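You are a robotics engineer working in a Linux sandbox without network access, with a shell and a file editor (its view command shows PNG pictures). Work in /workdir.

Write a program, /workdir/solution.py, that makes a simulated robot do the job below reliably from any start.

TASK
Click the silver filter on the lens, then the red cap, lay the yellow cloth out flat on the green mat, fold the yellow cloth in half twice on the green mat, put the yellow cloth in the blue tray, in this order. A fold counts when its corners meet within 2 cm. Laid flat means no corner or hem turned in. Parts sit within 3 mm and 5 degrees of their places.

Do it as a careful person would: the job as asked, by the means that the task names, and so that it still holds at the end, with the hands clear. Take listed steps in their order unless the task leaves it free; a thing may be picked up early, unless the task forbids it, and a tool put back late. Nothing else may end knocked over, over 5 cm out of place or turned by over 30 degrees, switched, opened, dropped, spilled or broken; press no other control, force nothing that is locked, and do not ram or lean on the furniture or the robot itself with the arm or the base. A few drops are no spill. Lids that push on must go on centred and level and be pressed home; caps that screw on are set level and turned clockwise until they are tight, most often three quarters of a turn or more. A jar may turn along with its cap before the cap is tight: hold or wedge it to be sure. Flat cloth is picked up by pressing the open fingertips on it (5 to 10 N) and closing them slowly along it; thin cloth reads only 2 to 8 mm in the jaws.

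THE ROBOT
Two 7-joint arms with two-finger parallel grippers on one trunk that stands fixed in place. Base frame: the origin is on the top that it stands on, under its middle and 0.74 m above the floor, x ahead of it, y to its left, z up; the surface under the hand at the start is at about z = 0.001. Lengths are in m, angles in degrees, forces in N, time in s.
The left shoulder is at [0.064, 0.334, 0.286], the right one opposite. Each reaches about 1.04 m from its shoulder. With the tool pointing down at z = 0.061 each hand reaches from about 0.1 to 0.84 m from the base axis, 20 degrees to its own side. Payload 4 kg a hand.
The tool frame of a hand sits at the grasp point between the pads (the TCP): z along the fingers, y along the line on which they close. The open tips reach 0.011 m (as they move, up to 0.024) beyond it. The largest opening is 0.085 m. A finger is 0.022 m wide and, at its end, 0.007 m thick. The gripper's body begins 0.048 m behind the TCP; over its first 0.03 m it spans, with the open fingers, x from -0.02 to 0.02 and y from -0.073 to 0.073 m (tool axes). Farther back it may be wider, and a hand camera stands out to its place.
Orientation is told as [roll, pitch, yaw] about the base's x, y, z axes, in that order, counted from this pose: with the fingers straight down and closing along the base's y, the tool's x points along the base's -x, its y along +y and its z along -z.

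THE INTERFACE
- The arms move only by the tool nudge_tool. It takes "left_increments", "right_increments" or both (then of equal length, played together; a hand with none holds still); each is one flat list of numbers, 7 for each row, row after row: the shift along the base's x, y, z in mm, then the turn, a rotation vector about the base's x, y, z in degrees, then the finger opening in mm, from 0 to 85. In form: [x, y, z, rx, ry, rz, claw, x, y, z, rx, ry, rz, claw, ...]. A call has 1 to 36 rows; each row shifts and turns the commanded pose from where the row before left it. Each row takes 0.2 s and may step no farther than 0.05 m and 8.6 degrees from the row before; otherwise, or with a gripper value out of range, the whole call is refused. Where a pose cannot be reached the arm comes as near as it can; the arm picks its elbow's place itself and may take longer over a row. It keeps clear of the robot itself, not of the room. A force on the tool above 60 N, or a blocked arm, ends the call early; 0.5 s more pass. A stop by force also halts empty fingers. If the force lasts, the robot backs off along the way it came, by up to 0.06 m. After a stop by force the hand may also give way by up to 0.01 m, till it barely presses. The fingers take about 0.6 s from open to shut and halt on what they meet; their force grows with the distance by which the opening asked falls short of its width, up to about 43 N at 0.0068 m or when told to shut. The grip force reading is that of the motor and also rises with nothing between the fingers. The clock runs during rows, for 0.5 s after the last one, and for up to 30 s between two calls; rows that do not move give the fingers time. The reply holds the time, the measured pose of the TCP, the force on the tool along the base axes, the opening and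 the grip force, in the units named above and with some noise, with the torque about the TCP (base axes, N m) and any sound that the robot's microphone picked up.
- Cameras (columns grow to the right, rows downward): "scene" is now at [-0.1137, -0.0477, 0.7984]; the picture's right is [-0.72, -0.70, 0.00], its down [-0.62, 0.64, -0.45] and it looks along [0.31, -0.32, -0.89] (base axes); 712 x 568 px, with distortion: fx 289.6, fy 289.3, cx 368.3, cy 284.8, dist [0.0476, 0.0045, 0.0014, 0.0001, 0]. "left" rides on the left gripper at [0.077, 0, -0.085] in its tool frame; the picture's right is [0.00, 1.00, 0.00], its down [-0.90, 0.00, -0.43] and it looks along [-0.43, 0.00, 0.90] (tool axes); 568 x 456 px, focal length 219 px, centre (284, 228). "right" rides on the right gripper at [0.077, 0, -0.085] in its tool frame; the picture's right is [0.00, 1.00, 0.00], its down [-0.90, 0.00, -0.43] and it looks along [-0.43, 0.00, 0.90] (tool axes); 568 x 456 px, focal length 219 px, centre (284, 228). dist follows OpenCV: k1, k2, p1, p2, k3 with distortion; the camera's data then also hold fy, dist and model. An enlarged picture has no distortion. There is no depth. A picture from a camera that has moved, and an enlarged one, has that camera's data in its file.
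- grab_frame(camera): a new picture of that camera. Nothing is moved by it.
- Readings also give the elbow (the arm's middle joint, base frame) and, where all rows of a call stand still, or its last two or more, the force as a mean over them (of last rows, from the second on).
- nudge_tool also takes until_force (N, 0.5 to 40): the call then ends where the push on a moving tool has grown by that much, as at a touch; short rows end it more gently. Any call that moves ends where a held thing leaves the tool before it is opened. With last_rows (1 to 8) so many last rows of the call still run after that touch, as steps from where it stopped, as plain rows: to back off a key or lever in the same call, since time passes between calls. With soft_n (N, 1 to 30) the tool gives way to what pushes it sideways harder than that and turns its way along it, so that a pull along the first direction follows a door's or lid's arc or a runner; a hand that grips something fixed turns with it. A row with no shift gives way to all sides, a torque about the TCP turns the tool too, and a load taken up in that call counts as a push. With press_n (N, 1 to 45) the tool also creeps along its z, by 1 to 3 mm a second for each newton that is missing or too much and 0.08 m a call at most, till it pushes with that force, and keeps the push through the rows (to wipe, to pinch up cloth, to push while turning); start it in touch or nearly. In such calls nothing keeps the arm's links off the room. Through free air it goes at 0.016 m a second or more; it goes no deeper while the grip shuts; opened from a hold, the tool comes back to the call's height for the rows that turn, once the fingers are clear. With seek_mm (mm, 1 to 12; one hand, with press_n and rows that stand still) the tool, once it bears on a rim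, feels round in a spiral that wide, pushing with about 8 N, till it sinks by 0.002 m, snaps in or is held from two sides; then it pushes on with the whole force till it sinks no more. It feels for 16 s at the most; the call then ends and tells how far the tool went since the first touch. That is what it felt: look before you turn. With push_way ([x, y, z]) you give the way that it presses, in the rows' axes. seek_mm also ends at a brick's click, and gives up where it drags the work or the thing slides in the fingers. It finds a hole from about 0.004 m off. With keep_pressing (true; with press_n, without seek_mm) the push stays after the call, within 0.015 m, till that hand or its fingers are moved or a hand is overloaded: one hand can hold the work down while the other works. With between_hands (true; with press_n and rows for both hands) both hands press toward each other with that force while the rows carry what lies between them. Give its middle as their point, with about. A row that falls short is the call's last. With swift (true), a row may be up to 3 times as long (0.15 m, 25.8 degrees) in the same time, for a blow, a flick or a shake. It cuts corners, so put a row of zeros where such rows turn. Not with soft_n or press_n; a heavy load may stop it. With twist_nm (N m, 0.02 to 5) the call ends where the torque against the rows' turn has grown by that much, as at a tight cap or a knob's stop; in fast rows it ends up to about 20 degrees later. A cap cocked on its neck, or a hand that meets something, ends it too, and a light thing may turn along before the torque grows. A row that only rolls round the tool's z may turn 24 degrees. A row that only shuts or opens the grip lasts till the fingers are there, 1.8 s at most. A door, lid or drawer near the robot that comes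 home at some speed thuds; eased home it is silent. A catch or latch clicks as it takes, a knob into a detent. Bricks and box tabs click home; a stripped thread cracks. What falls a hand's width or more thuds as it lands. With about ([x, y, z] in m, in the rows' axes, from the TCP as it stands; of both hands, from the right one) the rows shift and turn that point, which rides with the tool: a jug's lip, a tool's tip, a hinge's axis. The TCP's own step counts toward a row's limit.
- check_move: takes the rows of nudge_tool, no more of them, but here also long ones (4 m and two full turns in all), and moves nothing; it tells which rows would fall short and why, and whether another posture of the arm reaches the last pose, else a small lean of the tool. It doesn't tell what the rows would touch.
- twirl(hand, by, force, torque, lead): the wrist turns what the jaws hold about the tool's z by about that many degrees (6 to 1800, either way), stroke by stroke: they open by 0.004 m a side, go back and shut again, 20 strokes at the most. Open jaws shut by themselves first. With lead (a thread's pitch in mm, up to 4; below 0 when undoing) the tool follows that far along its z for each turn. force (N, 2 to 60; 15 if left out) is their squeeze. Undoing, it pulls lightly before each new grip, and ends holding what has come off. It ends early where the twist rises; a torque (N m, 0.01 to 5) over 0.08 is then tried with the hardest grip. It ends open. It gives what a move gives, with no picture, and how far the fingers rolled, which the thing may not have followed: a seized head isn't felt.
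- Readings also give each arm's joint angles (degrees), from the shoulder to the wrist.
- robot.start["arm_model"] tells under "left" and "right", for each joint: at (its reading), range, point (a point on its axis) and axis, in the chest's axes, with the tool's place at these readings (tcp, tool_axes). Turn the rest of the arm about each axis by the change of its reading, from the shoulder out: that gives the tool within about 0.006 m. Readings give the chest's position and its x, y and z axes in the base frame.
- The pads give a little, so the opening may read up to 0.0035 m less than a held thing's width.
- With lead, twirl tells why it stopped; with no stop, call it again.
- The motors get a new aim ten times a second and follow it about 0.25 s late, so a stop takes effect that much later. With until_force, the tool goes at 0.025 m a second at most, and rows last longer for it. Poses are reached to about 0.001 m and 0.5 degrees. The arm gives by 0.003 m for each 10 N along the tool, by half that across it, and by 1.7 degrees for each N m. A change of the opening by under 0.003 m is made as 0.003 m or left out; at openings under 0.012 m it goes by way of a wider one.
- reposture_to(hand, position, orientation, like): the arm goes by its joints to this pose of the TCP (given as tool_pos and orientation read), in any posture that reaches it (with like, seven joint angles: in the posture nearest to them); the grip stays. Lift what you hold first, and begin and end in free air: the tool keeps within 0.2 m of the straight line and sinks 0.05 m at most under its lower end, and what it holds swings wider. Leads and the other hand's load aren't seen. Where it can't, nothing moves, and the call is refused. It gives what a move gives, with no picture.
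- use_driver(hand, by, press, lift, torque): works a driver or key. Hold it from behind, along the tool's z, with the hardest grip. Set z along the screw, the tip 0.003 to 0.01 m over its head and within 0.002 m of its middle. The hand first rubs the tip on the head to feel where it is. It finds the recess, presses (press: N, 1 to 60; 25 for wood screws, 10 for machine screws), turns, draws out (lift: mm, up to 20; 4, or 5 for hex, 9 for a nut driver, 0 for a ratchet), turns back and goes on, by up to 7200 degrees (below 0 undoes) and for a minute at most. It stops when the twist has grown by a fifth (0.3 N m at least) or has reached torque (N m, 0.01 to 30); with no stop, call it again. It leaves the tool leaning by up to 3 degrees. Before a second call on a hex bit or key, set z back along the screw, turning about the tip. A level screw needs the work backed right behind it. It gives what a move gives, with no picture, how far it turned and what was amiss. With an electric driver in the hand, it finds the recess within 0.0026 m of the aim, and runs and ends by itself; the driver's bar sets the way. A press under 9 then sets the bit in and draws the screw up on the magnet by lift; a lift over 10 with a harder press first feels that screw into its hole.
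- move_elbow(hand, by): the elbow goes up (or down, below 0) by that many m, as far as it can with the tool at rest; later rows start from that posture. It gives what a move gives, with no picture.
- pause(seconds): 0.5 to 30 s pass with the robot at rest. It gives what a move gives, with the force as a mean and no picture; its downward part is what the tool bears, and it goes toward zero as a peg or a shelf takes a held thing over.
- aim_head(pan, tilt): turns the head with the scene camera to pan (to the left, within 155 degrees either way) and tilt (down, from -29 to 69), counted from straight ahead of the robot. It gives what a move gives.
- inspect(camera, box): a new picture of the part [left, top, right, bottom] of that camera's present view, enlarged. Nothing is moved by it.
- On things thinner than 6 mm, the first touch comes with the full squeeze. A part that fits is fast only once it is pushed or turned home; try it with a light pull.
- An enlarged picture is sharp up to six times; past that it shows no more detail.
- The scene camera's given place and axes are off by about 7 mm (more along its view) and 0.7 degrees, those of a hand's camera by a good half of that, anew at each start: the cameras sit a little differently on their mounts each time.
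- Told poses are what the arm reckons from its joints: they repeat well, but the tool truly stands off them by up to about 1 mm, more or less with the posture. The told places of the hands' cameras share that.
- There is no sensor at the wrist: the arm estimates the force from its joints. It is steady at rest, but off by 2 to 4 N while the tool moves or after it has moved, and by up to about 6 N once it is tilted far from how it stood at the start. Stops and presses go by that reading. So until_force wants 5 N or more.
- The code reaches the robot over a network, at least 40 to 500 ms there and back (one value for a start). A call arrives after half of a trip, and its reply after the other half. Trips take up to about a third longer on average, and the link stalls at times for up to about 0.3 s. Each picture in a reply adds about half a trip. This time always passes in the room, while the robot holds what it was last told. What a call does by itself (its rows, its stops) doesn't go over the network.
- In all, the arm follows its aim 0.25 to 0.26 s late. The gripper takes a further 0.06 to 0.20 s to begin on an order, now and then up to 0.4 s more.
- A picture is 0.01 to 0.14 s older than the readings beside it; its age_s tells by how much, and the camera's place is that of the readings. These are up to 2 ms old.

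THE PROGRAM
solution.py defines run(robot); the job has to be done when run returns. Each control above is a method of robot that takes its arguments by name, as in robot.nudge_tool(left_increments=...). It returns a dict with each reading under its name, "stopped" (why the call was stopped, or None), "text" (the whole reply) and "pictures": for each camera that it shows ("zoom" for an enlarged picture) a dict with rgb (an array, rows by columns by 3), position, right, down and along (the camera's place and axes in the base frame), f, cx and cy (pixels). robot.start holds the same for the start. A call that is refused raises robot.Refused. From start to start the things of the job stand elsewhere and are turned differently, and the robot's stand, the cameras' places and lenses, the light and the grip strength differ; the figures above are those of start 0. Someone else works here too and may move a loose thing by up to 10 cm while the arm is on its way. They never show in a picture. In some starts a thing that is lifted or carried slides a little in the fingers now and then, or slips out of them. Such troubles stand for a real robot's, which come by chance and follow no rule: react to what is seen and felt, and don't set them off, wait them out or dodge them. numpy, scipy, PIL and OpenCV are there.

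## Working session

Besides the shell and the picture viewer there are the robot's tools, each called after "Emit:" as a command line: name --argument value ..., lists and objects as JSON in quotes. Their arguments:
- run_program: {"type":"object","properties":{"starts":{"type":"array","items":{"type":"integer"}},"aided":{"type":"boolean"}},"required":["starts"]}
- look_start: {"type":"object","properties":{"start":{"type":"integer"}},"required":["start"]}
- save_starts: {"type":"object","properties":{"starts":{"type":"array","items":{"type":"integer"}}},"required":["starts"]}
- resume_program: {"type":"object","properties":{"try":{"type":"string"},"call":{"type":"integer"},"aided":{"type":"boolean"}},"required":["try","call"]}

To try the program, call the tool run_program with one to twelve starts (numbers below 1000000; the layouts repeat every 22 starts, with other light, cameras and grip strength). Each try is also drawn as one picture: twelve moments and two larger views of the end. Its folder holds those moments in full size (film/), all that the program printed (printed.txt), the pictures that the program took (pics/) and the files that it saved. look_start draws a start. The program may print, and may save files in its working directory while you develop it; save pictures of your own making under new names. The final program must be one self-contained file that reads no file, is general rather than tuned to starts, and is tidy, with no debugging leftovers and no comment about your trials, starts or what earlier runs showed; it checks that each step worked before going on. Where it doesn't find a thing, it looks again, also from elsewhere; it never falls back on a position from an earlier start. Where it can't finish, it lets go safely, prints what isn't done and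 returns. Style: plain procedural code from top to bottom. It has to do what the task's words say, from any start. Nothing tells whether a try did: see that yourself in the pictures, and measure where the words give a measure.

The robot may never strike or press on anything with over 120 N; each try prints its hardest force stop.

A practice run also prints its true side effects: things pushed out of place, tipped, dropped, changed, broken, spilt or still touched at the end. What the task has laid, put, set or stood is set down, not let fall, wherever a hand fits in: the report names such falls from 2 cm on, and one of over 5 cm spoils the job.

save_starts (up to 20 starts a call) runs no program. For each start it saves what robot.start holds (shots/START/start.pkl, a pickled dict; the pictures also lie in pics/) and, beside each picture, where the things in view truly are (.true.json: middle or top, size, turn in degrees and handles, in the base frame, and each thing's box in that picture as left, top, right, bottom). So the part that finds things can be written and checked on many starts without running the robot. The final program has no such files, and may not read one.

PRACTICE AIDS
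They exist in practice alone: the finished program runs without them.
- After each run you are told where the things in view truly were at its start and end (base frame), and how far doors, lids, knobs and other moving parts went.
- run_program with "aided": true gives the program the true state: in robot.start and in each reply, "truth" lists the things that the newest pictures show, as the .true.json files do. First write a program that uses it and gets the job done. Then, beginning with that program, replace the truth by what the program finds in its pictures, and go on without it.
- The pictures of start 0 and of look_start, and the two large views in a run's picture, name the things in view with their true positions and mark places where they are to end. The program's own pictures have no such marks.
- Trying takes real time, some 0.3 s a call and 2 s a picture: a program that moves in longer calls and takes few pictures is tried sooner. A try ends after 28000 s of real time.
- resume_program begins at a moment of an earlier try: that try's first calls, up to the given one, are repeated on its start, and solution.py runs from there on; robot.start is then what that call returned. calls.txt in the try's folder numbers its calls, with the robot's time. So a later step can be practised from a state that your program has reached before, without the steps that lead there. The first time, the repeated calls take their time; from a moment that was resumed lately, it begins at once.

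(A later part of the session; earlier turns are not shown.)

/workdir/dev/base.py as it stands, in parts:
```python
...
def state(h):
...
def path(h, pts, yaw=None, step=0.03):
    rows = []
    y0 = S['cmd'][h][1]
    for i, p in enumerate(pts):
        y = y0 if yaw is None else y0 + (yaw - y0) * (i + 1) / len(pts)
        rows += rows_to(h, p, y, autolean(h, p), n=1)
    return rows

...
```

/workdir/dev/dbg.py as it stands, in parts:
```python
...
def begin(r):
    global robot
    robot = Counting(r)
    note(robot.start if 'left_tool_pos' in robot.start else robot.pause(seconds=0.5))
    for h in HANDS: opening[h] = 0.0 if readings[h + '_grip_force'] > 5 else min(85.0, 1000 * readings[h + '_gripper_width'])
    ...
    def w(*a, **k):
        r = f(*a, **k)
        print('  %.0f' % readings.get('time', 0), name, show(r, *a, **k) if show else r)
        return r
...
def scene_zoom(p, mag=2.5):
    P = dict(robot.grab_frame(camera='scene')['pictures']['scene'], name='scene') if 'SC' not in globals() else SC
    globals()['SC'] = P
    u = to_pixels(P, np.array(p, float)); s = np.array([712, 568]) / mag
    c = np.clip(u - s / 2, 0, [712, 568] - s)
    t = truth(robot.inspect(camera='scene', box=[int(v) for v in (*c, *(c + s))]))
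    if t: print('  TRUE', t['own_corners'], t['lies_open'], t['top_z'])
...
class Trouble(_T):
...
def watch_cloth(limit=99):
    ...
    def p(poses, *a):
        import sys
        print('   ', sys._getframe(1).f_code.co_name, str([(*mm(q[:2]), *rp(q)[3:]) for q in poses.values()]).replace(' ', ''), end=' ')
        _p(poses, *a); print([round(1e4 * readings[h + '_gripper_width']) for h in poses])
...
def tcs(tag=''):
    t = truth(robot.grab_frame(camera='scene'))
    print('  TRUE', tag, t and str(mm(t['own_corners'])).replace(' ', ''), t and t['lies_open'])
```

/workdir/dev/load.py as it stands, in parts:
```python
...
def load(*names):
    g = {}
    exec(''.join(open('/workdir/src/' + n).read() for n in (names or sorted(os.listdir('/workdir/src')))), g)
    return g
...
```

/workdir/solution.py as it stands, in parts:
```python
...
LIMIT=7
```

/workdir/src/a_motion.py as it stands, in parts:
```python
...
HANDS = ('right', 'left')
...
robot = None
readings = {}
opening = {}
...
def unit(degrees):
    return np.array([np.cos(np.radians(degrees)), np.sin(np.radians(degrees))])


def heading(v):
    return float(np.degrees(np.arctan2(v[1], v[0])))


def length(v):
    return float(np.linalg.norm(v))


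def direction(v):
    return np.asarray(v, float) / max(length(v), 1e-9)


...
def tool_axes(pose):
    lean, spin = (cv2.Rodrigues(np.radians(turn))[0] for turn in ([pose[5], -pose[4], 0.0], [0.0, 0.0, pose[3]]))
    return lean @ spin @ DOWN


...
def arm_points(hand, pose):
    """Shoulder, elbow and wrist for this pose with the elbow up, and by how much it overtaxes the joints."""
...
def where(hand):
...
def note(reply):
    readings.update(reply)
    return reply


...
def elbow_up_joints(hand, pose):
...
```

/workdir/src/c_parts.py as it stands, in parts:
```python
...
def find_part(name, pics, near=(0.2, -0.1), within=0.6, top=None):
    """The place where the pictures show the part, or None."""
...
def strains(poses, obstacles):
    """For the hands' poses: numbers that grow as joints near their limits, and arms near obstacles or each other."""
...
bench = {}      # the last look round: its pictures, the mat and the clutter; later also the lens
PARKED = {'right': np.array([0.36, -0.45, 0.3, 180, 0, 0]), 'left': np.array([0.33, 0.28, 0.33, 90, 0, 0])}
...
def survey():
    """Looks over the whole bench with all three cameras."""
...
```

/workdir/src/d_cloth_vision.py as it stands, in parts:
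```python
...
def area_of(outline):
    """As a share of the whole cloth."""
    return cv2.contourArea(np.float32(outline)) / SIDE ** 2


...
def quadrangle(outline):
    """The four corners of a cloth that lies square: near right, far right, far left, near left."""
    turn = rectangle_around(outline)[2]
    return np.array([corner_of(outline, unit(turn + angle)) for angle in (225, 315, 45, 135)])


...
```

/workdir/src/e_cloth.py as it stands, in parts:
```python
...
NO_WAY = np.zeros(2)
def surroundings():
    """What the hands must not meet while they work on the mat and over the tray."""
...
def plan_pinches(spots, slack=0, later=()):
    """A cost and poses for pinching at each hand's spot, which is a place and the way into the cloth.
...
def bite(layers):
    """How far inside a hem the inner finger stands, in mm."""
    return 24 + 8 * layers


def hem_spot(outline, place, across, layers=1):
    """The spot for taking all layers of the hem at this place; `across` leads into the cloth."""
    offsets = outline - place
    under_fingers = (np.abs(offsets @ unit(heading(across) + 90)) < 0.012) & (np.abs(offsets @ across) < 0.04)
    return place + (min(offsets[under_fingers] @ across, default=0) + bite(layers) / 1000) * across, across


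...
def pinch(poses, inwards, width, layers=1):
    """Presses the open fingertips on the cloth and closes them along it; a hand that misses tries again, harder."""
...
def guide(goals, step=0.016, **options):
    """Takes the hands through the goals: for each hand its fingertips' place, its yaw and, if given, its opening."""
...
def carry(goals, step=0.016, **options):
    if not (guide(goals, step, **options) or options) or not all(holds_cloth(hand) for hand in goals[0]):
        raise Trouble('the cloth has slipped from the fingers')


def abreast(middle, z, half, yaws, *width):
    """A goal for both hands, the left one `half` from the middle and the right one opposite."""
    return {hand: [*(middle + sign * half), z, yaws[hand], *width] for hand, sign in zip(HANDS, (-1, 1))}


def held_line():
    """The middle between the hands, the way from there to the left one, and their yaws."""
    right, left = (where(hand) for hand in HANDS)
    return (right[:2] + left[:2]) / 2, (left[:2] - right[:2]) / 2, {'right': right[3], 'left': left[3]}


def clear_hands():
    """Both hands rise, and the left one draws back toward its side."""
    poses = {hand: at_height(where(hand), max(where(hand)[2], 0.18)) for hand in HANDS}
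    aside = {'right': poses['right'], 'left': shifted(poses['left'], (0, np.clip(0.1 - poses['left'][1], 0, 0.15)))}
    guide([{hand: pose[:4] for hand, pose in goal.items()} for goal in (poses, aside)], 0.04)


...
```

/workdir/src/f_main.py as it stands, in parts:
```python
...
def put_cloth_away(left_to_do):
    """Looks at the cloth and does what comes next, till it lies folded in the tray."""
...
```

```bash
cd /workdir; cat dev/mk.sh; cat dev/q22.py; cat dev/lg.py; ls dev; sed -n '/^def fold/,/^# ----.*into the tray/p' dev/e_cloth_v2.py
```

```text
#!/bin/bash
# mk.sh [experiment [run whose state is embedded]] : builds solution.py
cd /workdir
if [ -z "$1" ]; then cat src/*.py > solution.py; else cat src/*.py dev/dbg.py dev/$1.py > solution.py; fi
if [ -n "$2" ]; then python3 -c "
import zlib,base64,glob
print('STATE =', base64.b64encode(zlib.compress(open(glob.glob('runs/$2/**/state.pkl', recursive=True)[0],'rb').read())))" >> solution.py; fi
if [ -n "$3" ]; then echo "$3" >> solution.py; fi
python3 -m py_compile solution.py
import builtins
def print(*a, **k):
    with open('log.txt', 'a') as f: builtins.print(*a, **k, file=f)
_run = run
_guide = guide
def guide(goals, *a, **k):
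    import sys
    f = sys._getframe(1)
    if f.f_code.co_name == 'fold':
        tcs('landed'); L = f.f_locals
        print('  HANDS', str([mm(where(h)[:2]) for h in HANDS] + [mm(L['ends'][h]) for h in HANDS] + [mm(L['way'])]).replace(' ', ''))
    r = _guide(goals, *a, **k)
    if f.f_code.co_name == 'fold': tcs('released')
    return r
def run(r):
    watch_cloth(LIMIT)
    trace('click_on', lambda res, n, *_: n + ' #%d' % CALLS[0])
    trace('lies_in_tray')
    try: _run(Counting(r))
    except KeyError: print('LIMIT')
    tcs('end')
import sys,glob,re,ast,numpy as np,itertools,os
def gaps(C,pairs): 
    C=np.array(C); return '%d/%d'%(max(np.linalg.norm((C[i]-C[j])[:2]) for i,j in pairs),max(np.linalg.norm(C[i]-C[j]) for i,j in pairs))
def g(C,op):
    if op is None: return ''
    if op<0.33: return gaps(C,list(itertools.combinations(range(4),2)))
    if 0.45<op<0.56: return min((gaps(C,p) for p in ([(0,1),(2,3)],[(0,3),(1,2)])),key=lambda s:int(s.split('/')[0]))
    return ''
for R in sorted(glob.glob('/workdir/runs/%s_*'%sys.argv[1]),key=lambda r:int(r.split('start')[1])):
    f=R+'/log.txt'; out=[]
    if not os.path.exists(f): f=R+'/printed.txt'
    for l in open(f):
        l=l.strip()
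        m=re.search(r'see_cloth (#\d+ )?\(a([\d.]+),\[.*?\],(.*)\)$',l)
        if m:
            t=ast.literal_eval(m[3]); out.append('%s%s'%((m[1] or '').strip()+':',m[2][:4])+(('<%s>'%g(t[1],t[0])).replace('<>','') if t else '')); continue
        m=re.match(r'TRUE (\w+) (\S+) (\S+)',l)
        if m and m[1] in ('landed','released'): continue
        if m: out.append(m[1]+('<%s>'%g(ast.literal_eval(m[2]),float(m[3])) if m[2]!='None' else '?')); continue
        m=re.match(r'(draw_open|lay_out|fold|into_tray) \[.*?\] (.*)',l)
        if m: out.append(m[1][0].upper()+re.sub(r'\[\d+(, \d+)?\]| ','',m[2])[:90].replace("miss['left']",'ml').replace("miss['right']",'mr').replace("miss['right','left']",'mb')); continue
        if l.startswith('HANDS'): continue
        if l.startswith('!'):
            if "['heard: snap']" in l: continue
            out.append('!{'+re.sub(r'stopped in row|; the commanded.*|hand|the ','',l[l.index('['):])[2:90].strip()+'}'); continue
        if 'click_on' in l: out.append(l.split()[2][0]+l.split()[3]); continue
        out.append('{'+re.sub(r'\[\(\[.*','',l)[:100]+'}')
    print(R.split('start')[1]+'|',' '.join(out))
base.py
c1.py
c2.py
dbg.py
e1.py
e10.py
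e11.py
e12.py
e13.py
e14.py
e15.py
e16.py
e17.py
e18.py
e19.py
e2.py
e20.py
e21.py
e22.py
e3.py
e4.py
e5.py
e6.py
e7.py
e8.py
e9.py
e_cloth_v1.py
e_cloth_v2.py
fs.py
fs1.py
kin.py
last.sh
lay.py
lg.py
load.py
lowv.py
map.py
mk.sh
mont.py
outl.py
p1.py
p2.py
p3.py
p4.py
q1.py
q10.py
q11.py
q12.py
q13.py
q14.py
q15.py
q16.py
q17.py
q18.py
q19.py
q2.py
q20.py
q21.py
q22.py
q23.py
q24.py
q25.py
q26.py
q27.py
q28.py
q29.py
q3.py
q30.py
q4.py
q5.py
q6.py
q7.py
q8.py
q9.py
show.sh
src_v1
st.py
t1.py
t10.py
t11.py
t12.py
t13.py
t14.py
t2.py
t20.py
t21.py
t22.py
t3.py
t4.py
t5.py
t6.py
t7.py
t8.py
t9.py
z.sh
zs.sh
def fold(outline, times):
    """The first fold goes toward the robot, the second toward the tray."""
    corners = quadrangle(outline)
    order = (1, 2, 0, 3) if times == 1 else (3, 2, 0, 1) if bench['tray'][1] < bench['lane'] else (1, 0, 2, 3)
    held, ends = (dict(zip(HANDS, corners[list(pair)])) for pair in (order[:2], order[2:]))
    way = direction(sum(ends.values()) - sum(held.values()))
    along = {hand: direction(held[other(hand)] - held[hand]) for hand in HANDS}
    inset = 0.05 if times == 1 else 0.02
    spots = {hand: hem_spot(outline, held[hand] + inset * along[hand], way, times) for hand in HANDS}
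    cost, poses = plan_pinches(spots, 0, [{hand: [*(spots[hand][0] + 0.15 * way), 0.012, 0] for hand in HANDS}])
    if cost > 40:
        raise Trouble("the cloth's corners are out of reach")
    pinch(poses, dict.fromkeys(HANDS, way), bite(times) + 8, times)

    def targets(expected, within):
        return {hand: see_corner(hand, expected[hand], way - along[hand], within) for hand in HANDS}

    # Lifted straight up, the cloth draws its other end along, into easy reach.
    middle, half, yaws = held_line()
    back = 0.025 if times == 2 else np.clip(bench['far'] + 0.014 - middle[0], 0, 0.15)
    carry([abreast(middle - back * way, 0.23 + 0.005 * times, half, yaws)], 0.02)
    ends = targets({hand: held[hand] + (0.205 - back) * way for hand in HANDS}, 0.06)
    carry([abreast(sum(ends.values()) / 2 - 0.175 * way, 0.13, half, yaws)], 0.02)
    ends = targets(ends, 0.04)
    middle, half = sum(ends.values()) / 2, direction(ends['left'] - ends['right']) * length(half)
    landing, hem, stack = -24 - 4 * times, 6 * times, MAT_Z + 0.002 * times

    def stroke(half, steps):
        return [abreast(middle + ahead / 1000 * way, stack + z / 1000, half, yaws, *width) for ahead, z, *width in steps]

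    carry(stroke(half, [(landing - 100, 107), (landing, 7)]))
    # The rear finger sweeps the standing hem flat; corners that it has left out get a stroke of their own.
    guide(stroke(half, [(landing + 4, 6, 12), (landing + 12, 6, 24), (hem + 6, 5, 24), (hem + 11, 1, 24), (hem + 11, 30, 24)]), 0.009)
    corners = half + (inset - 0.013) * direction(half)
    guide(stroke(corners, [(-33, 40, 24), (-33, 40, 6), (-33, 6, 6), (-8, 5, 6), (-3, 1, 6), (-3, 30, 6)]), 0.009)
    clear_hands()


# ---------------------------------------------------------------- into the tray
```

```bash
cd /workdir; cat dev/dbg.py; python3 dev/lg.py 102; cat dev/q30.py; cat dev/q27.py
```

```text
np.set_printoptions(precision=4, suppress=True, linewidth=200)
_play = play
def play(rows, **options):
    ok = _play(rows, **options)
    extra = [l for l in readings['text'].split('\n') if not l.startswith(('time', 'left_', 'right_', 'chest', 'head', 'left joints', 'right joints'))]
    if [e for e in extra if not e.startswith("stops so")] and 'as much as was asked' not in extra[0]: print('   !', readings['time'], str([e for e in extra if not e.startswith("stops so")])[:200])
    return ok
def say(h, tag=''):
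    r = readings
    print(tag, 't', r['time'], h, where(h), 'F', r[h + '_force'], 'w', r[h + '_gripper_width'], r[h + '_grip_force'], 'q', r[h + '_joint angles'])
def truth(r, name='yellow cloth'):
    for t in r.get('truth', []):
        if t['name'] == name: return t
def begin(r):
    global robot
    robot = Counting(r)
    note(robot.start if 'left_tool_pos' in robot.start else robot.pause(seconds=0.5))
    for h in HANDS: opening[h] = 0.0 if readings[h + '_grip_force'] > 5 else min(85.0, 1000 * readings[h + '_gripper_width'])
def trace(name, show=None):
    f = globals()[name]
    def w(*a, **k):
        r = f(*a, **k)
        print('  %.0f' % readings.get('time', 0), name, show(r, *a, **k) if show else r)
        return r
    globals()[name] = w
def tc(tag=''):
    t = truth(robot.grab_frame(camera='scene'))
    if t: print('  TRUE', tag, t['own_corners'], t['lies_open'], t['top_z'])
def rp(p): return [round(float(v), 3) for v in p[:3]] + [round(float(v)) for v in p[3:]]
def hs(): return [(rp(where(h)), readings[h + '_gripper_width'], readings[h + '_grip_force']) for h in HANDS]
def quick_survey():
    pics = [dict(robot.start['pictures'][n], name=n) for n in ('scene', 'left', 'right')]
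    park('left'); pics += [overhead('right', (0.3, -0.25), 90)]
    bench.update(mat=calibrate(pics, rough_mat(pics)), clutter=clutter(pics), pics=pics)
    bench['lens'] = np.array(truth(robot.start, 'zoom lens')['centre'][:2])
import pickle, zlib, base64
def save_state():
    pickle.dump(({k: v for k, v in bench.items() if k != 'pics'}, mounts), open('state.pkl', 'wb'))
def restore():
    b, m = pickle.loads(zlib.decompress(base64.b64decode(STATE)))
    bench.update(b, pics=[]); mounts.update(m)
def scene_zoom(p, mag=2.5):
    P = dict(robot.grab_frame(camera='scene')['pictures']['scene'], name='scene') if 'SC' not in globals() else SC
    globals()['SC'] = P
    u = to_pixels(P, np.array(p, float)); s = np.array([712, 568]) / mag
    c = np.clip(u - s / 2, 0, [712, 568] - s)
    t = truth(robot.inspect(camera='scene', box=[int(v) for v in (*c, *(c + s))]))
    if t: print('  TRUE', t['own_corners'], t['lies_open'], t['top_z'])
_T = Trouble
class Trouble(_T):
    def __init__(s, m):
        super().__init__(m); print('  TROUBLE %.0f' % readings.get('time', 0), m, str(hs()).replace(' ', ''))
def mm(a): return (1000 * np.array(a)).round().astype(int).tolist()
def watch_cloth(limit=99):
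    n = [0]
    def sc(O):
        t = truth(robot.grab_frame(camera='scene')); save_state()
        Q = quadrangle(O); n[0] += 1
        out = 'a%.3f' % area_of(O), mm(np.linalg.norm(Q - np.roll(Q, -1, 0), axis=1)), t and (t['lies_open'], mm(t['own_corners']))
        out = str(out).replace(' ', '').replace("'", '')
        if n[0] > limit: print('  see_cloth', out); raise KeyError
        return '#%d ' % CALLS[0] + out
    trace('see_cloth', lambda r: sc(r))
    _p = pinch
    def p(poses, *a):
        import sys
        print('   ', sys._getframe(1).f_code.co_name, str([(*mm(q[:2]), *rp(q)[3:]) for q in poses.values()]).replace(' ', ''), end=' ')
        _p(poses, *a); print([round(1e4 * readings[h + '_gripper_width']) for h in poses])
    globals()['pinch'] = p
    _l = let_go
    def l(inw, width=46, lift=0.08, **o):
        if lift == 0.02: print('miss', list(inw), end=' ')
        _l(inw, width, lift, **o)
    globals()['let_go'] = l
    _d = put_cloth_down
    def d():
        import sys
        if not isinstance(sys.exc_info()[1], _T):
            import traceback; print('  REFUSED', sys.exc_info()[1], [f.name for f in traceback.extract_tb(sys.exc_info()[2])])
        _d()
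    globals()['put_cloth_down'] = d
CALLS = [0]
class Counting:
    def __init__(s, r): s.r = r; s.start = r.start; s.Refused = r.Refused
    def __getattr__(s, n):
        def f(**k):
            out = getattr(s.r, n)(**k); CALLS[0] += 1
            return out
        return f
def tcs(tag=''):
    t = truth(robot.grab_frame(camera='scene'))
    print('  TRUE', tag, t and str(mm(t['own_corners'])).replace(' ', ''), t and t['lies_open'])
0| {TROUBLE 82 the fingers missed the filter } f#58 c#74 #83:0.44 D #105:0.84 L #126:1.02 F #167:0.53<12/18> F #208:0.26<27/27> I {685 lies_in_tray True} end<22/33>
1| f#37 c#53 #61:0.43 D #83:0.81 L #105:1.01 F #146:0.52<9/12> F #187:0.26<9/11> I {664 lies_in_tray True} end<11/14>
2| f#32 c#47 #55:0.44 D #77:0.80 L #99:1.00 F #140:0.54<21/21> F #181:0.27<19/23> I {623 lies_in_tray True} end<20/25>
4| {TROUBLE 84 the fingers missed the filter } f#58 c#78 #86:0.42 D #108:0.79 D #130:0.79 L #152:0.99 F #193:0.50<44/46> F #234:0.28<52/55> D !{left  out of reach, approached as far as arm can: row 3 (row 3: arm would meet other arm} #256:0.28<259/259> D :0.33 {LIMIT} end<>
6| f#37 c#53 #62:0.43 D #84:0.72 D #106:0.58 Dmrmr #136:0.84 L #159:1.00 F #200:0.53<17/20> F #241:0.26<16/20> I {845 lies_in_tray True} end<15/18>
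8| {TROUBLE 79 the fingers missed the filter } f#58 c#74 #83:0.43 D #105:0.85 L #126:1.01 F #167:0.52<13/16> D #189:0.23<349/349> D #211:0.32<352/352> D #233:0.33<342/342> D :0.32<348/348> {LIMIT} end<348/348>
10| f#32 !{heard: thud', ' 10 (right ): held thing left tool} {TROUBLE 127 the cap has slipped or the lens has moved } c#77 #85:0.43 D #107:0.82 L #128:1.01 F #169:0.54<31/31> F #210:0.27<42/45> I {706 lies_in_tray True} end<32/32>
11| f#32 c#47 #55:0.42 D #77:0.77 L #99:0.99 F #140:0.52<10/16> F #181:0.26<13/14> I {594 lies_in_tray True} end<19/22>
12| f#32 c#53 #62:0.43 D {TROUBLE 179 the cloth has slipped from the fingers } #80:0.42 D #102:0.67 Dmr #128:0.84 L #149:0.98 F #190:0.52<6/14> F #231:0.27<17/18> I {730 lies_in_tray True} end<17/19>
13| f#32 {TROUBLE 110 the fingers missed the cap } c#73 #81:0.43 D #103:0.82 L #124:1.00 F #165:0.53<8/15> F #206:0.27<25/25> I {648 lies_in_tray True} end<29/29>
16| {TROUBLE 84 the fingers missed the filter } f#58 c#74 #85:0.43 D #107:0.87 L #128:1.02 F #169:0.52<3/9> F #210:0.26<14/15> I {683 lies_in_tray True} end<13/13>
21| f#32 c#47 #57:0.44 Dml !{5 (left ): held thing left tool} {TROUBLE 180 the cloth has slipped from the fingers } #82:0.41 D #105:0.32<400/400> DTROUBLE319theclothhasbeenmoved[([0.11,-0.16,0.067,211,-18,-11],0.0485,0.1),([0.145,0.138,0 #121:0.32<400/400> D #144:0.31<362/362> D #167:0.32<382/382> D #190:0.37 D :0.37 {LIMIT} end<>
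def run(r):
    begin(r); restore(); h='left'
    print(bench['tray'], bench['mat'], bench['far'], bench['lane'])
    park('right'); park('left')
    def st(t): print(t, rp(where(h)), readings['left_elbow'], readings['left_joint angles'], readings['stopped'])
    swing(h, wound(h,[0.306,0.224,0.3,270,0,20])); st('look'); picture(h)
    place=np.array([0.263,0.007]); goals=drag_track(place, direction([-1,1]), bench['tray'], h)
    print([rp(g[h]) for g in goals])
    swing(h, np.array([*place,0.15,133,0,0])); st('start')
    for i in range(0,len(goals),3):
        guide([{h:[*g[h][:2],g[h][2]+0.03,133+g[h][3]]} for g in goals[i:i+3]],0.02); st('moved')
        note(robot.move_elbow(hand=h,by=0.2)); st(' elbow')
def shot(tag, h='right', zoom=3):
    picture(h, where(h)[:3] + [-0.015, 0, 0.004], zoom)
    t = truth(robot.grab_frame(camera=h)); C = np.array(t['own_corners']); p = where(h)
    print(tag, mm(p[:3]), str(mm(C - [*p[:2], 0])).replace(' ', ''))
def fold2(outline):
    times = 2
    corners = quadrangle(outline)
    order = (3, 2, 0, 1)
    held, ends = (dict(zip(HANDS, corners[list(pair)])) for pair in (order[:2], order[2:]))
    way = direction(sum(ends.values()) - sum(held.values()))
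    along = {hand: direction(held[other(hand)] - held[hand]) for hand in HANDS}
    inset = {'right': INSET, 'left': FI}
    spots = {hand: hem_spot(outline, held[hand] + inset[hand] * along[hand], way, times) for hand in HANDS}
    cost, poses = plan_pinches(spots, 0, [{hand: [*(spots[hand][0] + 0.15 * way), 0.012, 0] for hand in HANDS}])
    pinch(poses, dict.fromkeys(HANDS, way), bite(times) + 8, times)
    shot('held')
    def targets(expected, within):
        return {hand: see_corner(hand, expected[hand], way - along[hand], within) for hand in HANDS}
    middle, half, yaws = held_line()
    back = 0.025
    carry([abreast(middle - back * way, 0.23 + 0.005 * times, half, yaws)], 0.02)
    shot('up')
    ends = targets({hand: held[hand] + (0.205 - back) * way for hand in HANDS}, 0.06)
    off = (inset['right'] - inset['left']) / 2 * direction(half)
    carry([abreast(sum(ends.values()) / 2 + off - 0.175 * way, 0.13, half, yaws)], 0.02)
    ends = targets(ends, 0.04)
    middle, half = sum(ends.values()) / 2 + off, direction(ends['left'] - ends['right']) * length(half)
    way = direction(way - (way @ direction(half)) * direction(half))
    landing, hem, stack = -38, 6 * times, MAT_Z + 0.002 * times
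    def stroke(half, steps):
        return [abreast(middle + ahead / 1000 * way, stack + z / 1000, half, yaws, *width) for ahead, z, *width in steps]
    carry(stroke(half, [(landing - 100, 107), (landing, 7)])); shot('landed')
    guide(stroke(half, [(landing + 4, 6, 12), (landing + 12, 6, 24), (landing + 25, 6, 30), (landing + 25, 50, 30)]), 0.009); shot('open')
    clear_hands(); park('left')
    along = direction(ends['left'] - ends['right'])
    for start in (ends['right'] + INSET * along, ends['right'] + 0.012 * along, ends['left'] - 0.025 * along):
        iron('right', start - 0.065 * way, way, yaws['right']); shot('ironed', zoom=2)
def iron(hand, place, way, yaw):
    yaw += wrapped(2 * (heading(way) + 90 - yaw)) / 2
    poses = jaw_way(np.array([*place, 0.008, yaw, 0, 0]), -way, 85, -CLEAR)[::-1]
    move({hand: [gripping(at_height(where(hand), 0.05), 12)] + [gripping(at_height(poses[1][:6], z), 12) for z in (0.05, 0.02, 0.012)]}, 0.03)
    move({hand: poses[1:2] * 3 + poses[1:] + poses[-1:]}, press_n=7, push_way=[0, 0, -1])
    move({hand: [shifted(where(hand), z=0.04)]})
def run(r):
    begin(r); restore(); watch_cloth(99)
    fold2(see_cloth()); see_cloth()
```

```bash
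cd /workdir; ls -t runs | awk -F_ '{print $1}' | uniq -c | head -24 | tr '\n' ';'; for r in 084 085 086 087 088 089 090 091 092 093 094 095 096 097 098 099 100; do d=$(ls -d runs/${r}_* | head -1); echo $d $(head -c 150 $d/calls.txt | head -1); done; ls runs/102_start16; tail -5 runs/102_start16/calls.txt | cut -c1-200
```

```text
     12 102;     12 101;      1 100;      1 099;      1 098;      1 097;      1 096;      1 095;      1 094;      1 093;      1 092;      1 091;      1 090;      1 089;      1 088;      1 087;      1 086;      1 085;      1 084;     12 083;      6 082;      1 081;      1 080;      1 079;runs/084_start0 1 3.9 s reposture_to
runs/085_start0 1 3.9 s reposture_to
runs/086_start2 1 3.6 s reposture_to
runs/087_start2 1 3.6 s reposture_to
runs/088_start2 1 3.6 s reposture_to
runs/089_start2 1 3.6 s reposture_to
runs/090_start2 1 3.6 s reposture_to
runs/091_start2 1 3.6 s reposture_to
runs/092_start2 1 3.6 s reposture_to
runs/093_start2 1 3.6 s reposture_to
runs/094_start0 1 3.9 s reposture_to
runs/095_start0 1 3.9 s reposture_to
runs/096_start0 1 3.9 s reposture_to
runs/097_start0 1 3.9 s reposture_to
runs/098_start0 1 3.9 s reposture_to
runs/099_start0 1 3.9 s reposture_to
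runs/100_start21 1 8.8 s reposture_to
calls.txt
film
film.png
log.txt
pics
printed.txt
solution.py
state.pkl
221 672.0 s nudge_tool
222 673.5 s nudge_tool
223 683.0 s reposture_to
224 683.1 s grab_frame
225 684.1 s grab_frame
```

```bash
cd /workdir; cat > dev/mock.py <<'E'
# kinematic stand-in for quick checks of motion code
import numpy as np, pickle, sys
from scipy.spatial.transform import Rotation as R
class Mock:
    class Refused(Exception): pass
    def __init__(s, S):
        s.S = S; s.t = 0; s.p = {}; s.R = {}; s.w = dict(left=85., right=85.); s.q = {}
        for h in S.HANDS: s.put(h, S.PARKED[h])
        s.start = s.reply()
    def put(s, h, pose):
        A = s.S.tool_axes(pose); s.R[h] = A; s.p[h] = pose[:3] - 0.024 * A[:, 2]; s.q[h] = s.S.elbow_up_joints(h, pose)
    def reply(s):
        r = dict(time=round(s.t, 1), stopped=None, text='', pictures={})
        for h in s.p:
            r[h + '_tool_pos'] = list(s.p[h]); r[h + '_orientation'] = list(R.from_matrix(s.R[h] @ s.S.DOWN).as_euler('xyz', True))
            r[h + '_gripper_width'] = max(s.w[h] / 1000, 0.004); r[h + '_grip_force'] = 0; r[h + '_force'] = [0, 0, 0]
            r[h + '_joint angles'] = s.q[h]; s.S.readings.update(r); pose = s.S.where(h)
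            s.q[h] = s.S.elbow_up_joints(h, pose); r[h + '_joint angles'] = s.q[h]; r[h + '_elbow'] = s.S.arm_points(h, pose)[1]
        return r
    def nudge_tool(s, **k):
        for h in s.p:
            rows = np.reshape(k.get(h + '_increments', []), (-1, 7))
            for row in rows:
                assert np.linalg.norm(row[:3]) <= 50 and np.linalg.norm(row[3:6]) <= 8.6 and 0 <= row[6] <= 85, row
                s.p[h] = s.p[h] + row[:3] / 1000; s.R[h] = R.from_rotvec(row[3:6], degrees=True).as_matrix() @ s.R[h]; s.w[h] = row[6]
            s.t += 0.1 * len(rows)
        r = s.reply(); S = s.S
        print('   mock', [np.round(S.where(h) * [1000, 1000, 1000, 1, 1, 1]).astype(int).tolist() + [s.w[h]] for h in S.HANDS], 'strain %.1f' % np.sum(S.strains({h: S.where(h) for h in S.HANDS}, S.surroundings()) ** 2))
        return r
    def reposture_to(s, hand, position, orientation, like):
        s.p[hand] = np.array(position); s.R[hand] = R.from_euler('xyz', orientation, degrees=True).as_matrix() @ s.S.DOWN; s.q[hand] = like
        return s.reply()
    def move_elbow(s, **k): return s.reply()
    def pause(s, **k): return s.reply()
    def grab_frame(s, **k): return s.reply()
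def setup(run):
    sys.path.insert(0, '/workdir'); import solution as S
    b, m = pickle.load(open('/workdir/runs/%s/state.pkl' % run, 'rb')); S.bench.update(b, pics=[])
    S.robot = Mock(S); S.note(S.robot.start); S.opening.update(left=85, right=85); S.cloth_has_moved = lambda: False; S.picture = lambda *a: None; S.print = print
    return S
def box(x0, x1, y0, y1):
    P = np.array([[x0, y0], [x1, y0], [x1, y1], [x0, y1], [x0, y0]])
    return np.vstack([np.linspace(a, b, int(1000 * np.linalg.norm(b - a)), endpoint=False) for a, b in zip(P, P[1:])])
E
cat > dev/q31.py <<'E'
import builtins
def print(*a, **k):
    with open('log.txt', 'a') as f: builtins.print(*a, **k, file=f)
def fold(outline, times):
    corners = quadrangle(outline)
    sides = ((0, 1), (3, 2)) if times == 1 else ((0, 3), (1, 2))
    middles = {hand: corners[list(pair)].mean(axis=0) for hand, pair in zip(HANDS, sides)}
    across = direction(middles['left'] - middles['right'])
    inwards = dict(zip(HANDS, (across, -across)))
    if times == 1:
        way = unit(heading(across) - 90)
        spots = {hand: (middles[hand] + 0.025 * inwards[hand], way) for hand in HANDS}
        poses = plan_pinches(spots)[1]
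        pinch(poses, dict.fromkeys(HANDS, NO_WAY), 40)
        end = np.array([bench['far'] + 0.005, bench['lane']]); way = unit(0)
    else:
        spots = {hand: hem_spot(outline, middles[hand], inwards[hand], 2) for hand in HANDS}
        poses = plan_pinches(spots)[1]
        pinch(poses, inwards, bite(2) + 8, 2)
        way = unit(-90 * np.sign(bench['tray'][1] - bench['lane']))
        end = held_line()[0] + 0.17 * way
    tcs('pinched')
    middle, half, yaws = held_line()
    carry([abreast(middle, 0.04, half, yaws)])
    carry([abreast(middle, 0.04, half + 0.012 * across, yaws)], 0.003, until_force=5)
    half = direction(half) * (length(held_line()[1]) - 0.001)
    carry([abreast(middle, 0.19, half, yaws), abreast(end - 0.18 * way, 0.19, half, yaws)])
    tcs('hanging'); scene_zoom([*middle, 0.1], 3)
    carry([abreast(end - back * way, z, half, yaws) for back, z in ((0.165, 0.165), (0.025, 0.025), (0, 0.007 + 0.002 * times))])
    tcs('down')
    guide([abreast(end + ahead / 1000 * way, z / 1000 + 0.002 * times, half, yaws, width) for ahead, z, width in ((0, 7, 12), (0, 7, 30), (0, 50, 30))], 0.009)
    clear_hands()
def lies_folded(outline, times): return abs(area_of(outline) * 2 ** times - 1) < 0.2
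def into_tray(outline): raise KeyError
def run(r):
    begin(r); watch_cloth(LIMIT)
    try:
        survey(); bench['lens'] = find_part('lens', bench['pics'])
        put_cloth_away([])
    except KeyError: print('LIMIT')
E
dev/mk.sh q31 "" "LIMIT=6"; cat > dev/m1.py <<'E'
import sys; sys.path.insert(0,'/workdir/dev')
from mock import *
S=setup(sys.argv[1]); S.scene_zoom=lambda *a:0; l=S.bench['lane']; f=S.bench['far']; print(l,f,S.bench['mat'],S.bench['lens'])
S.fold(box(f-0.352,f,l-0.176,l+0.176),1); print()
S.fold(box(f-0.17,f+0.006,l-0.176,l+0.176),2)
E
python3 dev/m1.py 102_start16; python3 - <<'E'
import pickle,glob
for r in sorted(glob.glob('/workdir/runs/102_*')):
    b,m=pickle.load(open(r+'/state.pkl','rb')); print(r[-7:],b['mat'].round(3),b['lens'].round(3),round(b['lane'],3),round(b['far'],3),b['tray'].round(3))
E
```

```text
-0.37106205022800054 0.46836472485051717 [ 0.228  -0.4307 -0.1644  0.5208  0.5411] [ 0.3268 -0.1161]
   mock [[292, -522, 72, 90, 0, 0, np.float64(48.0)], [292, -220, 72, 90, 0, 0, np.float64(48.0)]] strain 0.0
   ! 0.6 ['']
   mock [[292, -522, 4, 90, 0, 0, np.float64(40.0)], [292, -220, 4, 90, 0, 0, np.float64(40.0)]] strain 0.0
   ! 1.4 ['']
   mock [[292, -522, 5, 90, 0, 0, np.float64(0.0)], [292, -220, 5, 90, 0, 0, np.float64(0.0)]] strain 0.0
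   ! 3.4 ['']
  TRUE pinched None None
   mock [[292, -522, 40, 90, 0, 0, np.float64(0.0)], [292, -220, 40, 90, 0, 0, np.float64(0.0)]] strain 0.0
   ! 4.0 ['']
   mock [[292, -534, 40, 90, 0, 0, np.float64(0.0)], [292, -208, 40, 90, 0, 0, np.float64(0.0)]] strain 0.0
   ! 5.0 ['']
   mock [[293, -533, 190, 90, 0, 0, np.float64(0.0)], [293, -209, 190, 90, 0, 0, np.float64(0.0)]] strain 0.0
   ! 7.6 ['']
  TRUE hanging None None
   mock [[473, -533, 9, 90, 0, 0, np.float64(0.0)], [473, -209, 9, 91, 12, -1, np.float64(0.0)]] strain 0.2
   ! 11.6 ['']
  TRUE down None None
   mock [[473, -533, 52, 90, 0, 0, np.float64(30.0)], [473, -209, 52, 90, 10, 0, np.float64(30.0)]] strain 0.1
   ! 13.0 ['']
   mock [[473, -533, 180, 90, 0, 0, np.float64(30.0)], [473, -59, 180, 90, 0, 0, np.float64(30.0)]] strain 0.0
   ! 15.4 ['']

   mock [[338, -400, 66, 90, 0, 24, np.float64(48.0)], [434, -339, 64, 270, 0, -27, np.float64(48.0)]] strain 0.0
   ! 16.2 ['']
   mock [[314, -371, 3, 90, 2, 24, np.float64(48.0)], [458, -371, 3, 270, -2, -27, np.float64(48.0)]] strain 0.0
   ! 17.2 ['']
   mock [[338, -371, 6, 90, 5, 24, np.float64(0.0)], [434, -371, 6, 270, -5, -27, np.float64(0.0)]] strain 1.1
   ! 19.6 ['']
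  TRUE pinched None None
   mock [[338, -371, 40, 81, 9, 14, np.float64(0.0)], [434, -371, 40, 259, -3, -20, np.float64(0.0)]] strain 0.7
   ! 20.2 ['']
   mock [[326, -371, 40, 85, 8, 11, np.float64(0.0)], [446, -371, 40, 264, -1, -20, np.float64(0.0)]] strain 0.3
   ! 21.2 ['']
   mock [[327, -381, 190, 84, 9, 8, np.float64(0.0)], [445, -381, 190, 264, 3, -25, np.float64(0.0)]] strain 0.3
   ! 23.8 ['']
  TRUE hanging None None
   mock [[327, -201, 11, 83, 5, 10, np.float64(0.0)], [445, -201, 11, 264, -7, -14, np.float64(0.0)]] strain 0.5
   ! 27.8 ['']
  TRUE down None None
   mock [[327, -201, 54, 85, 8, 8, np.float64(30.0)], [445, -201, 54, 265, -12, -11, np.float64(30.0)]] strain 0.4
   ! 29.2 ['']
   mock [[327, -201, 180, 85, 0, 0, np.float64(30.0)], [445, -51, 180, 265, 0, 0, np.float64(30.0)]] strain 0.0
   ! 31.6 ['']
_start0 [ 0.228 -0.432 -0.059  0.522  0.542] [ 0.355 -0.073] -0.366 0.469 [ 0.14  -0.819 -2.862  0.245  0.268]
_start1 [ 0.23  -0.429  0.265  0.519  0.539] [ 0.278 -0.128] -0.383 0.469 [ 0.119 -0.813 -2.726  0.246  0.27 ]
start10 [ 0.229 -0.378  0.366  0.519  0.538] [ 0.255 -0.072] -0.33 0.468 [ 0.14  -0.761  1.123  0.245  0.266]
start11 [ 0.229 -0.431  0.099  0.519  0.54 ] [ 0.29  -0.136] -0.391 0.469 [ 0.161 -0.83   0.     0.244  0.258]
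start12 [ 0.227 -0.379  0.016  0.519  0.539] [ 0.211 -0.022] -0.33 0.466 [ 0.115 -0.761 -1.975  0.247  0.263]
start13 [ 0.228 -0.43   0.077  0.52   0.54 ] [ 0.217 -0.103] -0.366 0.468 [ 0.141 -0.818 -5.711  0.247  0.27 ]
start16 [ 0.228 -0.431 -0.164  0.521  0.541] [ 0.327 -0.116] -0.371 0.468 [ 0.138 -0.822  2.726  0.247  0.26 ]
_start2 [ 0.228 -0.43   0.071  0.519  0.539] [ 0.223 -0.128] -0.383 0.467 [ 0.194 -0.826  3.576  0.244  0.257]
start21 [ 0.172 -0.07   0.118  0.518  0.539] [ 0.221 -0.413] -0.006 0.424 [ 0.303  0.332 -1.469  0.246  0.263]
_start4 [ 0.228 -0.43   0.02   0.518  0.538] [ 0.029 -0.121] -0.376 0.467 [ 0.108 -0.818 -0.     0.244  0.268]
_start6 [ 0.227 -0.431 -0.111  0.52   0.54 ] [ 0.149 -0.025] -0.366 0.467 [ 0.103 -0.831 -0.735  0.246  0.258]
_start8 [ 0.227 -0.431 -0.043  0.521  0.541] [ 0.319 -0.109] -0.365 0.468 [ 0.241 -0.826  2.291  0.246  0.256]
```

```bash
cd /workdir; sed -i "s/end = np.array(\[bench\['far'\] + 0.005, bench\['lane'\]\])/end = np.array([min(bench['far'], 0.435), bench['lane']])/" dev/q31.py; dev/mk.sh q31 "" "LIMIT=5"; python3 dev/m1.py 102_start21 | grep mock | tail -9
```

```text
   mock [[294, -34, 66, 90, 0, 24, np.float64(48.0)], [390, 23, 66, 270, 0, -24, np.float64(48.0)]] strain 0.0
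   mock [[270, -6, 3, 90, 2, 24, np.float64(48.0)], [414, -6, 3, 270, -2, -24, np.float64(48.0)]] strain 0.0
   mock [[294, -6, 6, 90, 5, 24, np.float64(0.0)], [390, -6, 6, 270, -5, -24, np.float64(0.0)]] strain 1.2
   mock [[294, -6, 40, 80, 8, 15, np.float64(0.0)], [390, -6, 40, 259, -8, -15, np.float64(0.0)]] strain 0.7
   mock [[282, -6, 40, 87, 11, 9, np.float64(0.0)], [402, -6, 40, 267, -11, -9, np.float64(0.0)]] strain 0.3
   mock [[283, 4, 190, 89, 14, 2, np.float64(0.0)], [401, 4, 190, 269, -14, -2, np.float64(0.0)]] strain 0.3
   mock [[283, -176, 11, 92, 11, -7, np.float64(0.0)], [401, -176, 11, 272, -16, 3, np.float64(0.0)]] strain 0.3
   mock [[283, -176, 54, 91, 13, -5, np.float64(30.0)], [401, -176, 54, 271, -15, 4, np.float64(30.0)]] strain 0.3
   mock [[283, -176, 180, 91, 0, 0, np.float64(30.0)], [401, -26, 180, 271, 0, 0, np.float64(30.0)]] strain 0.0
```

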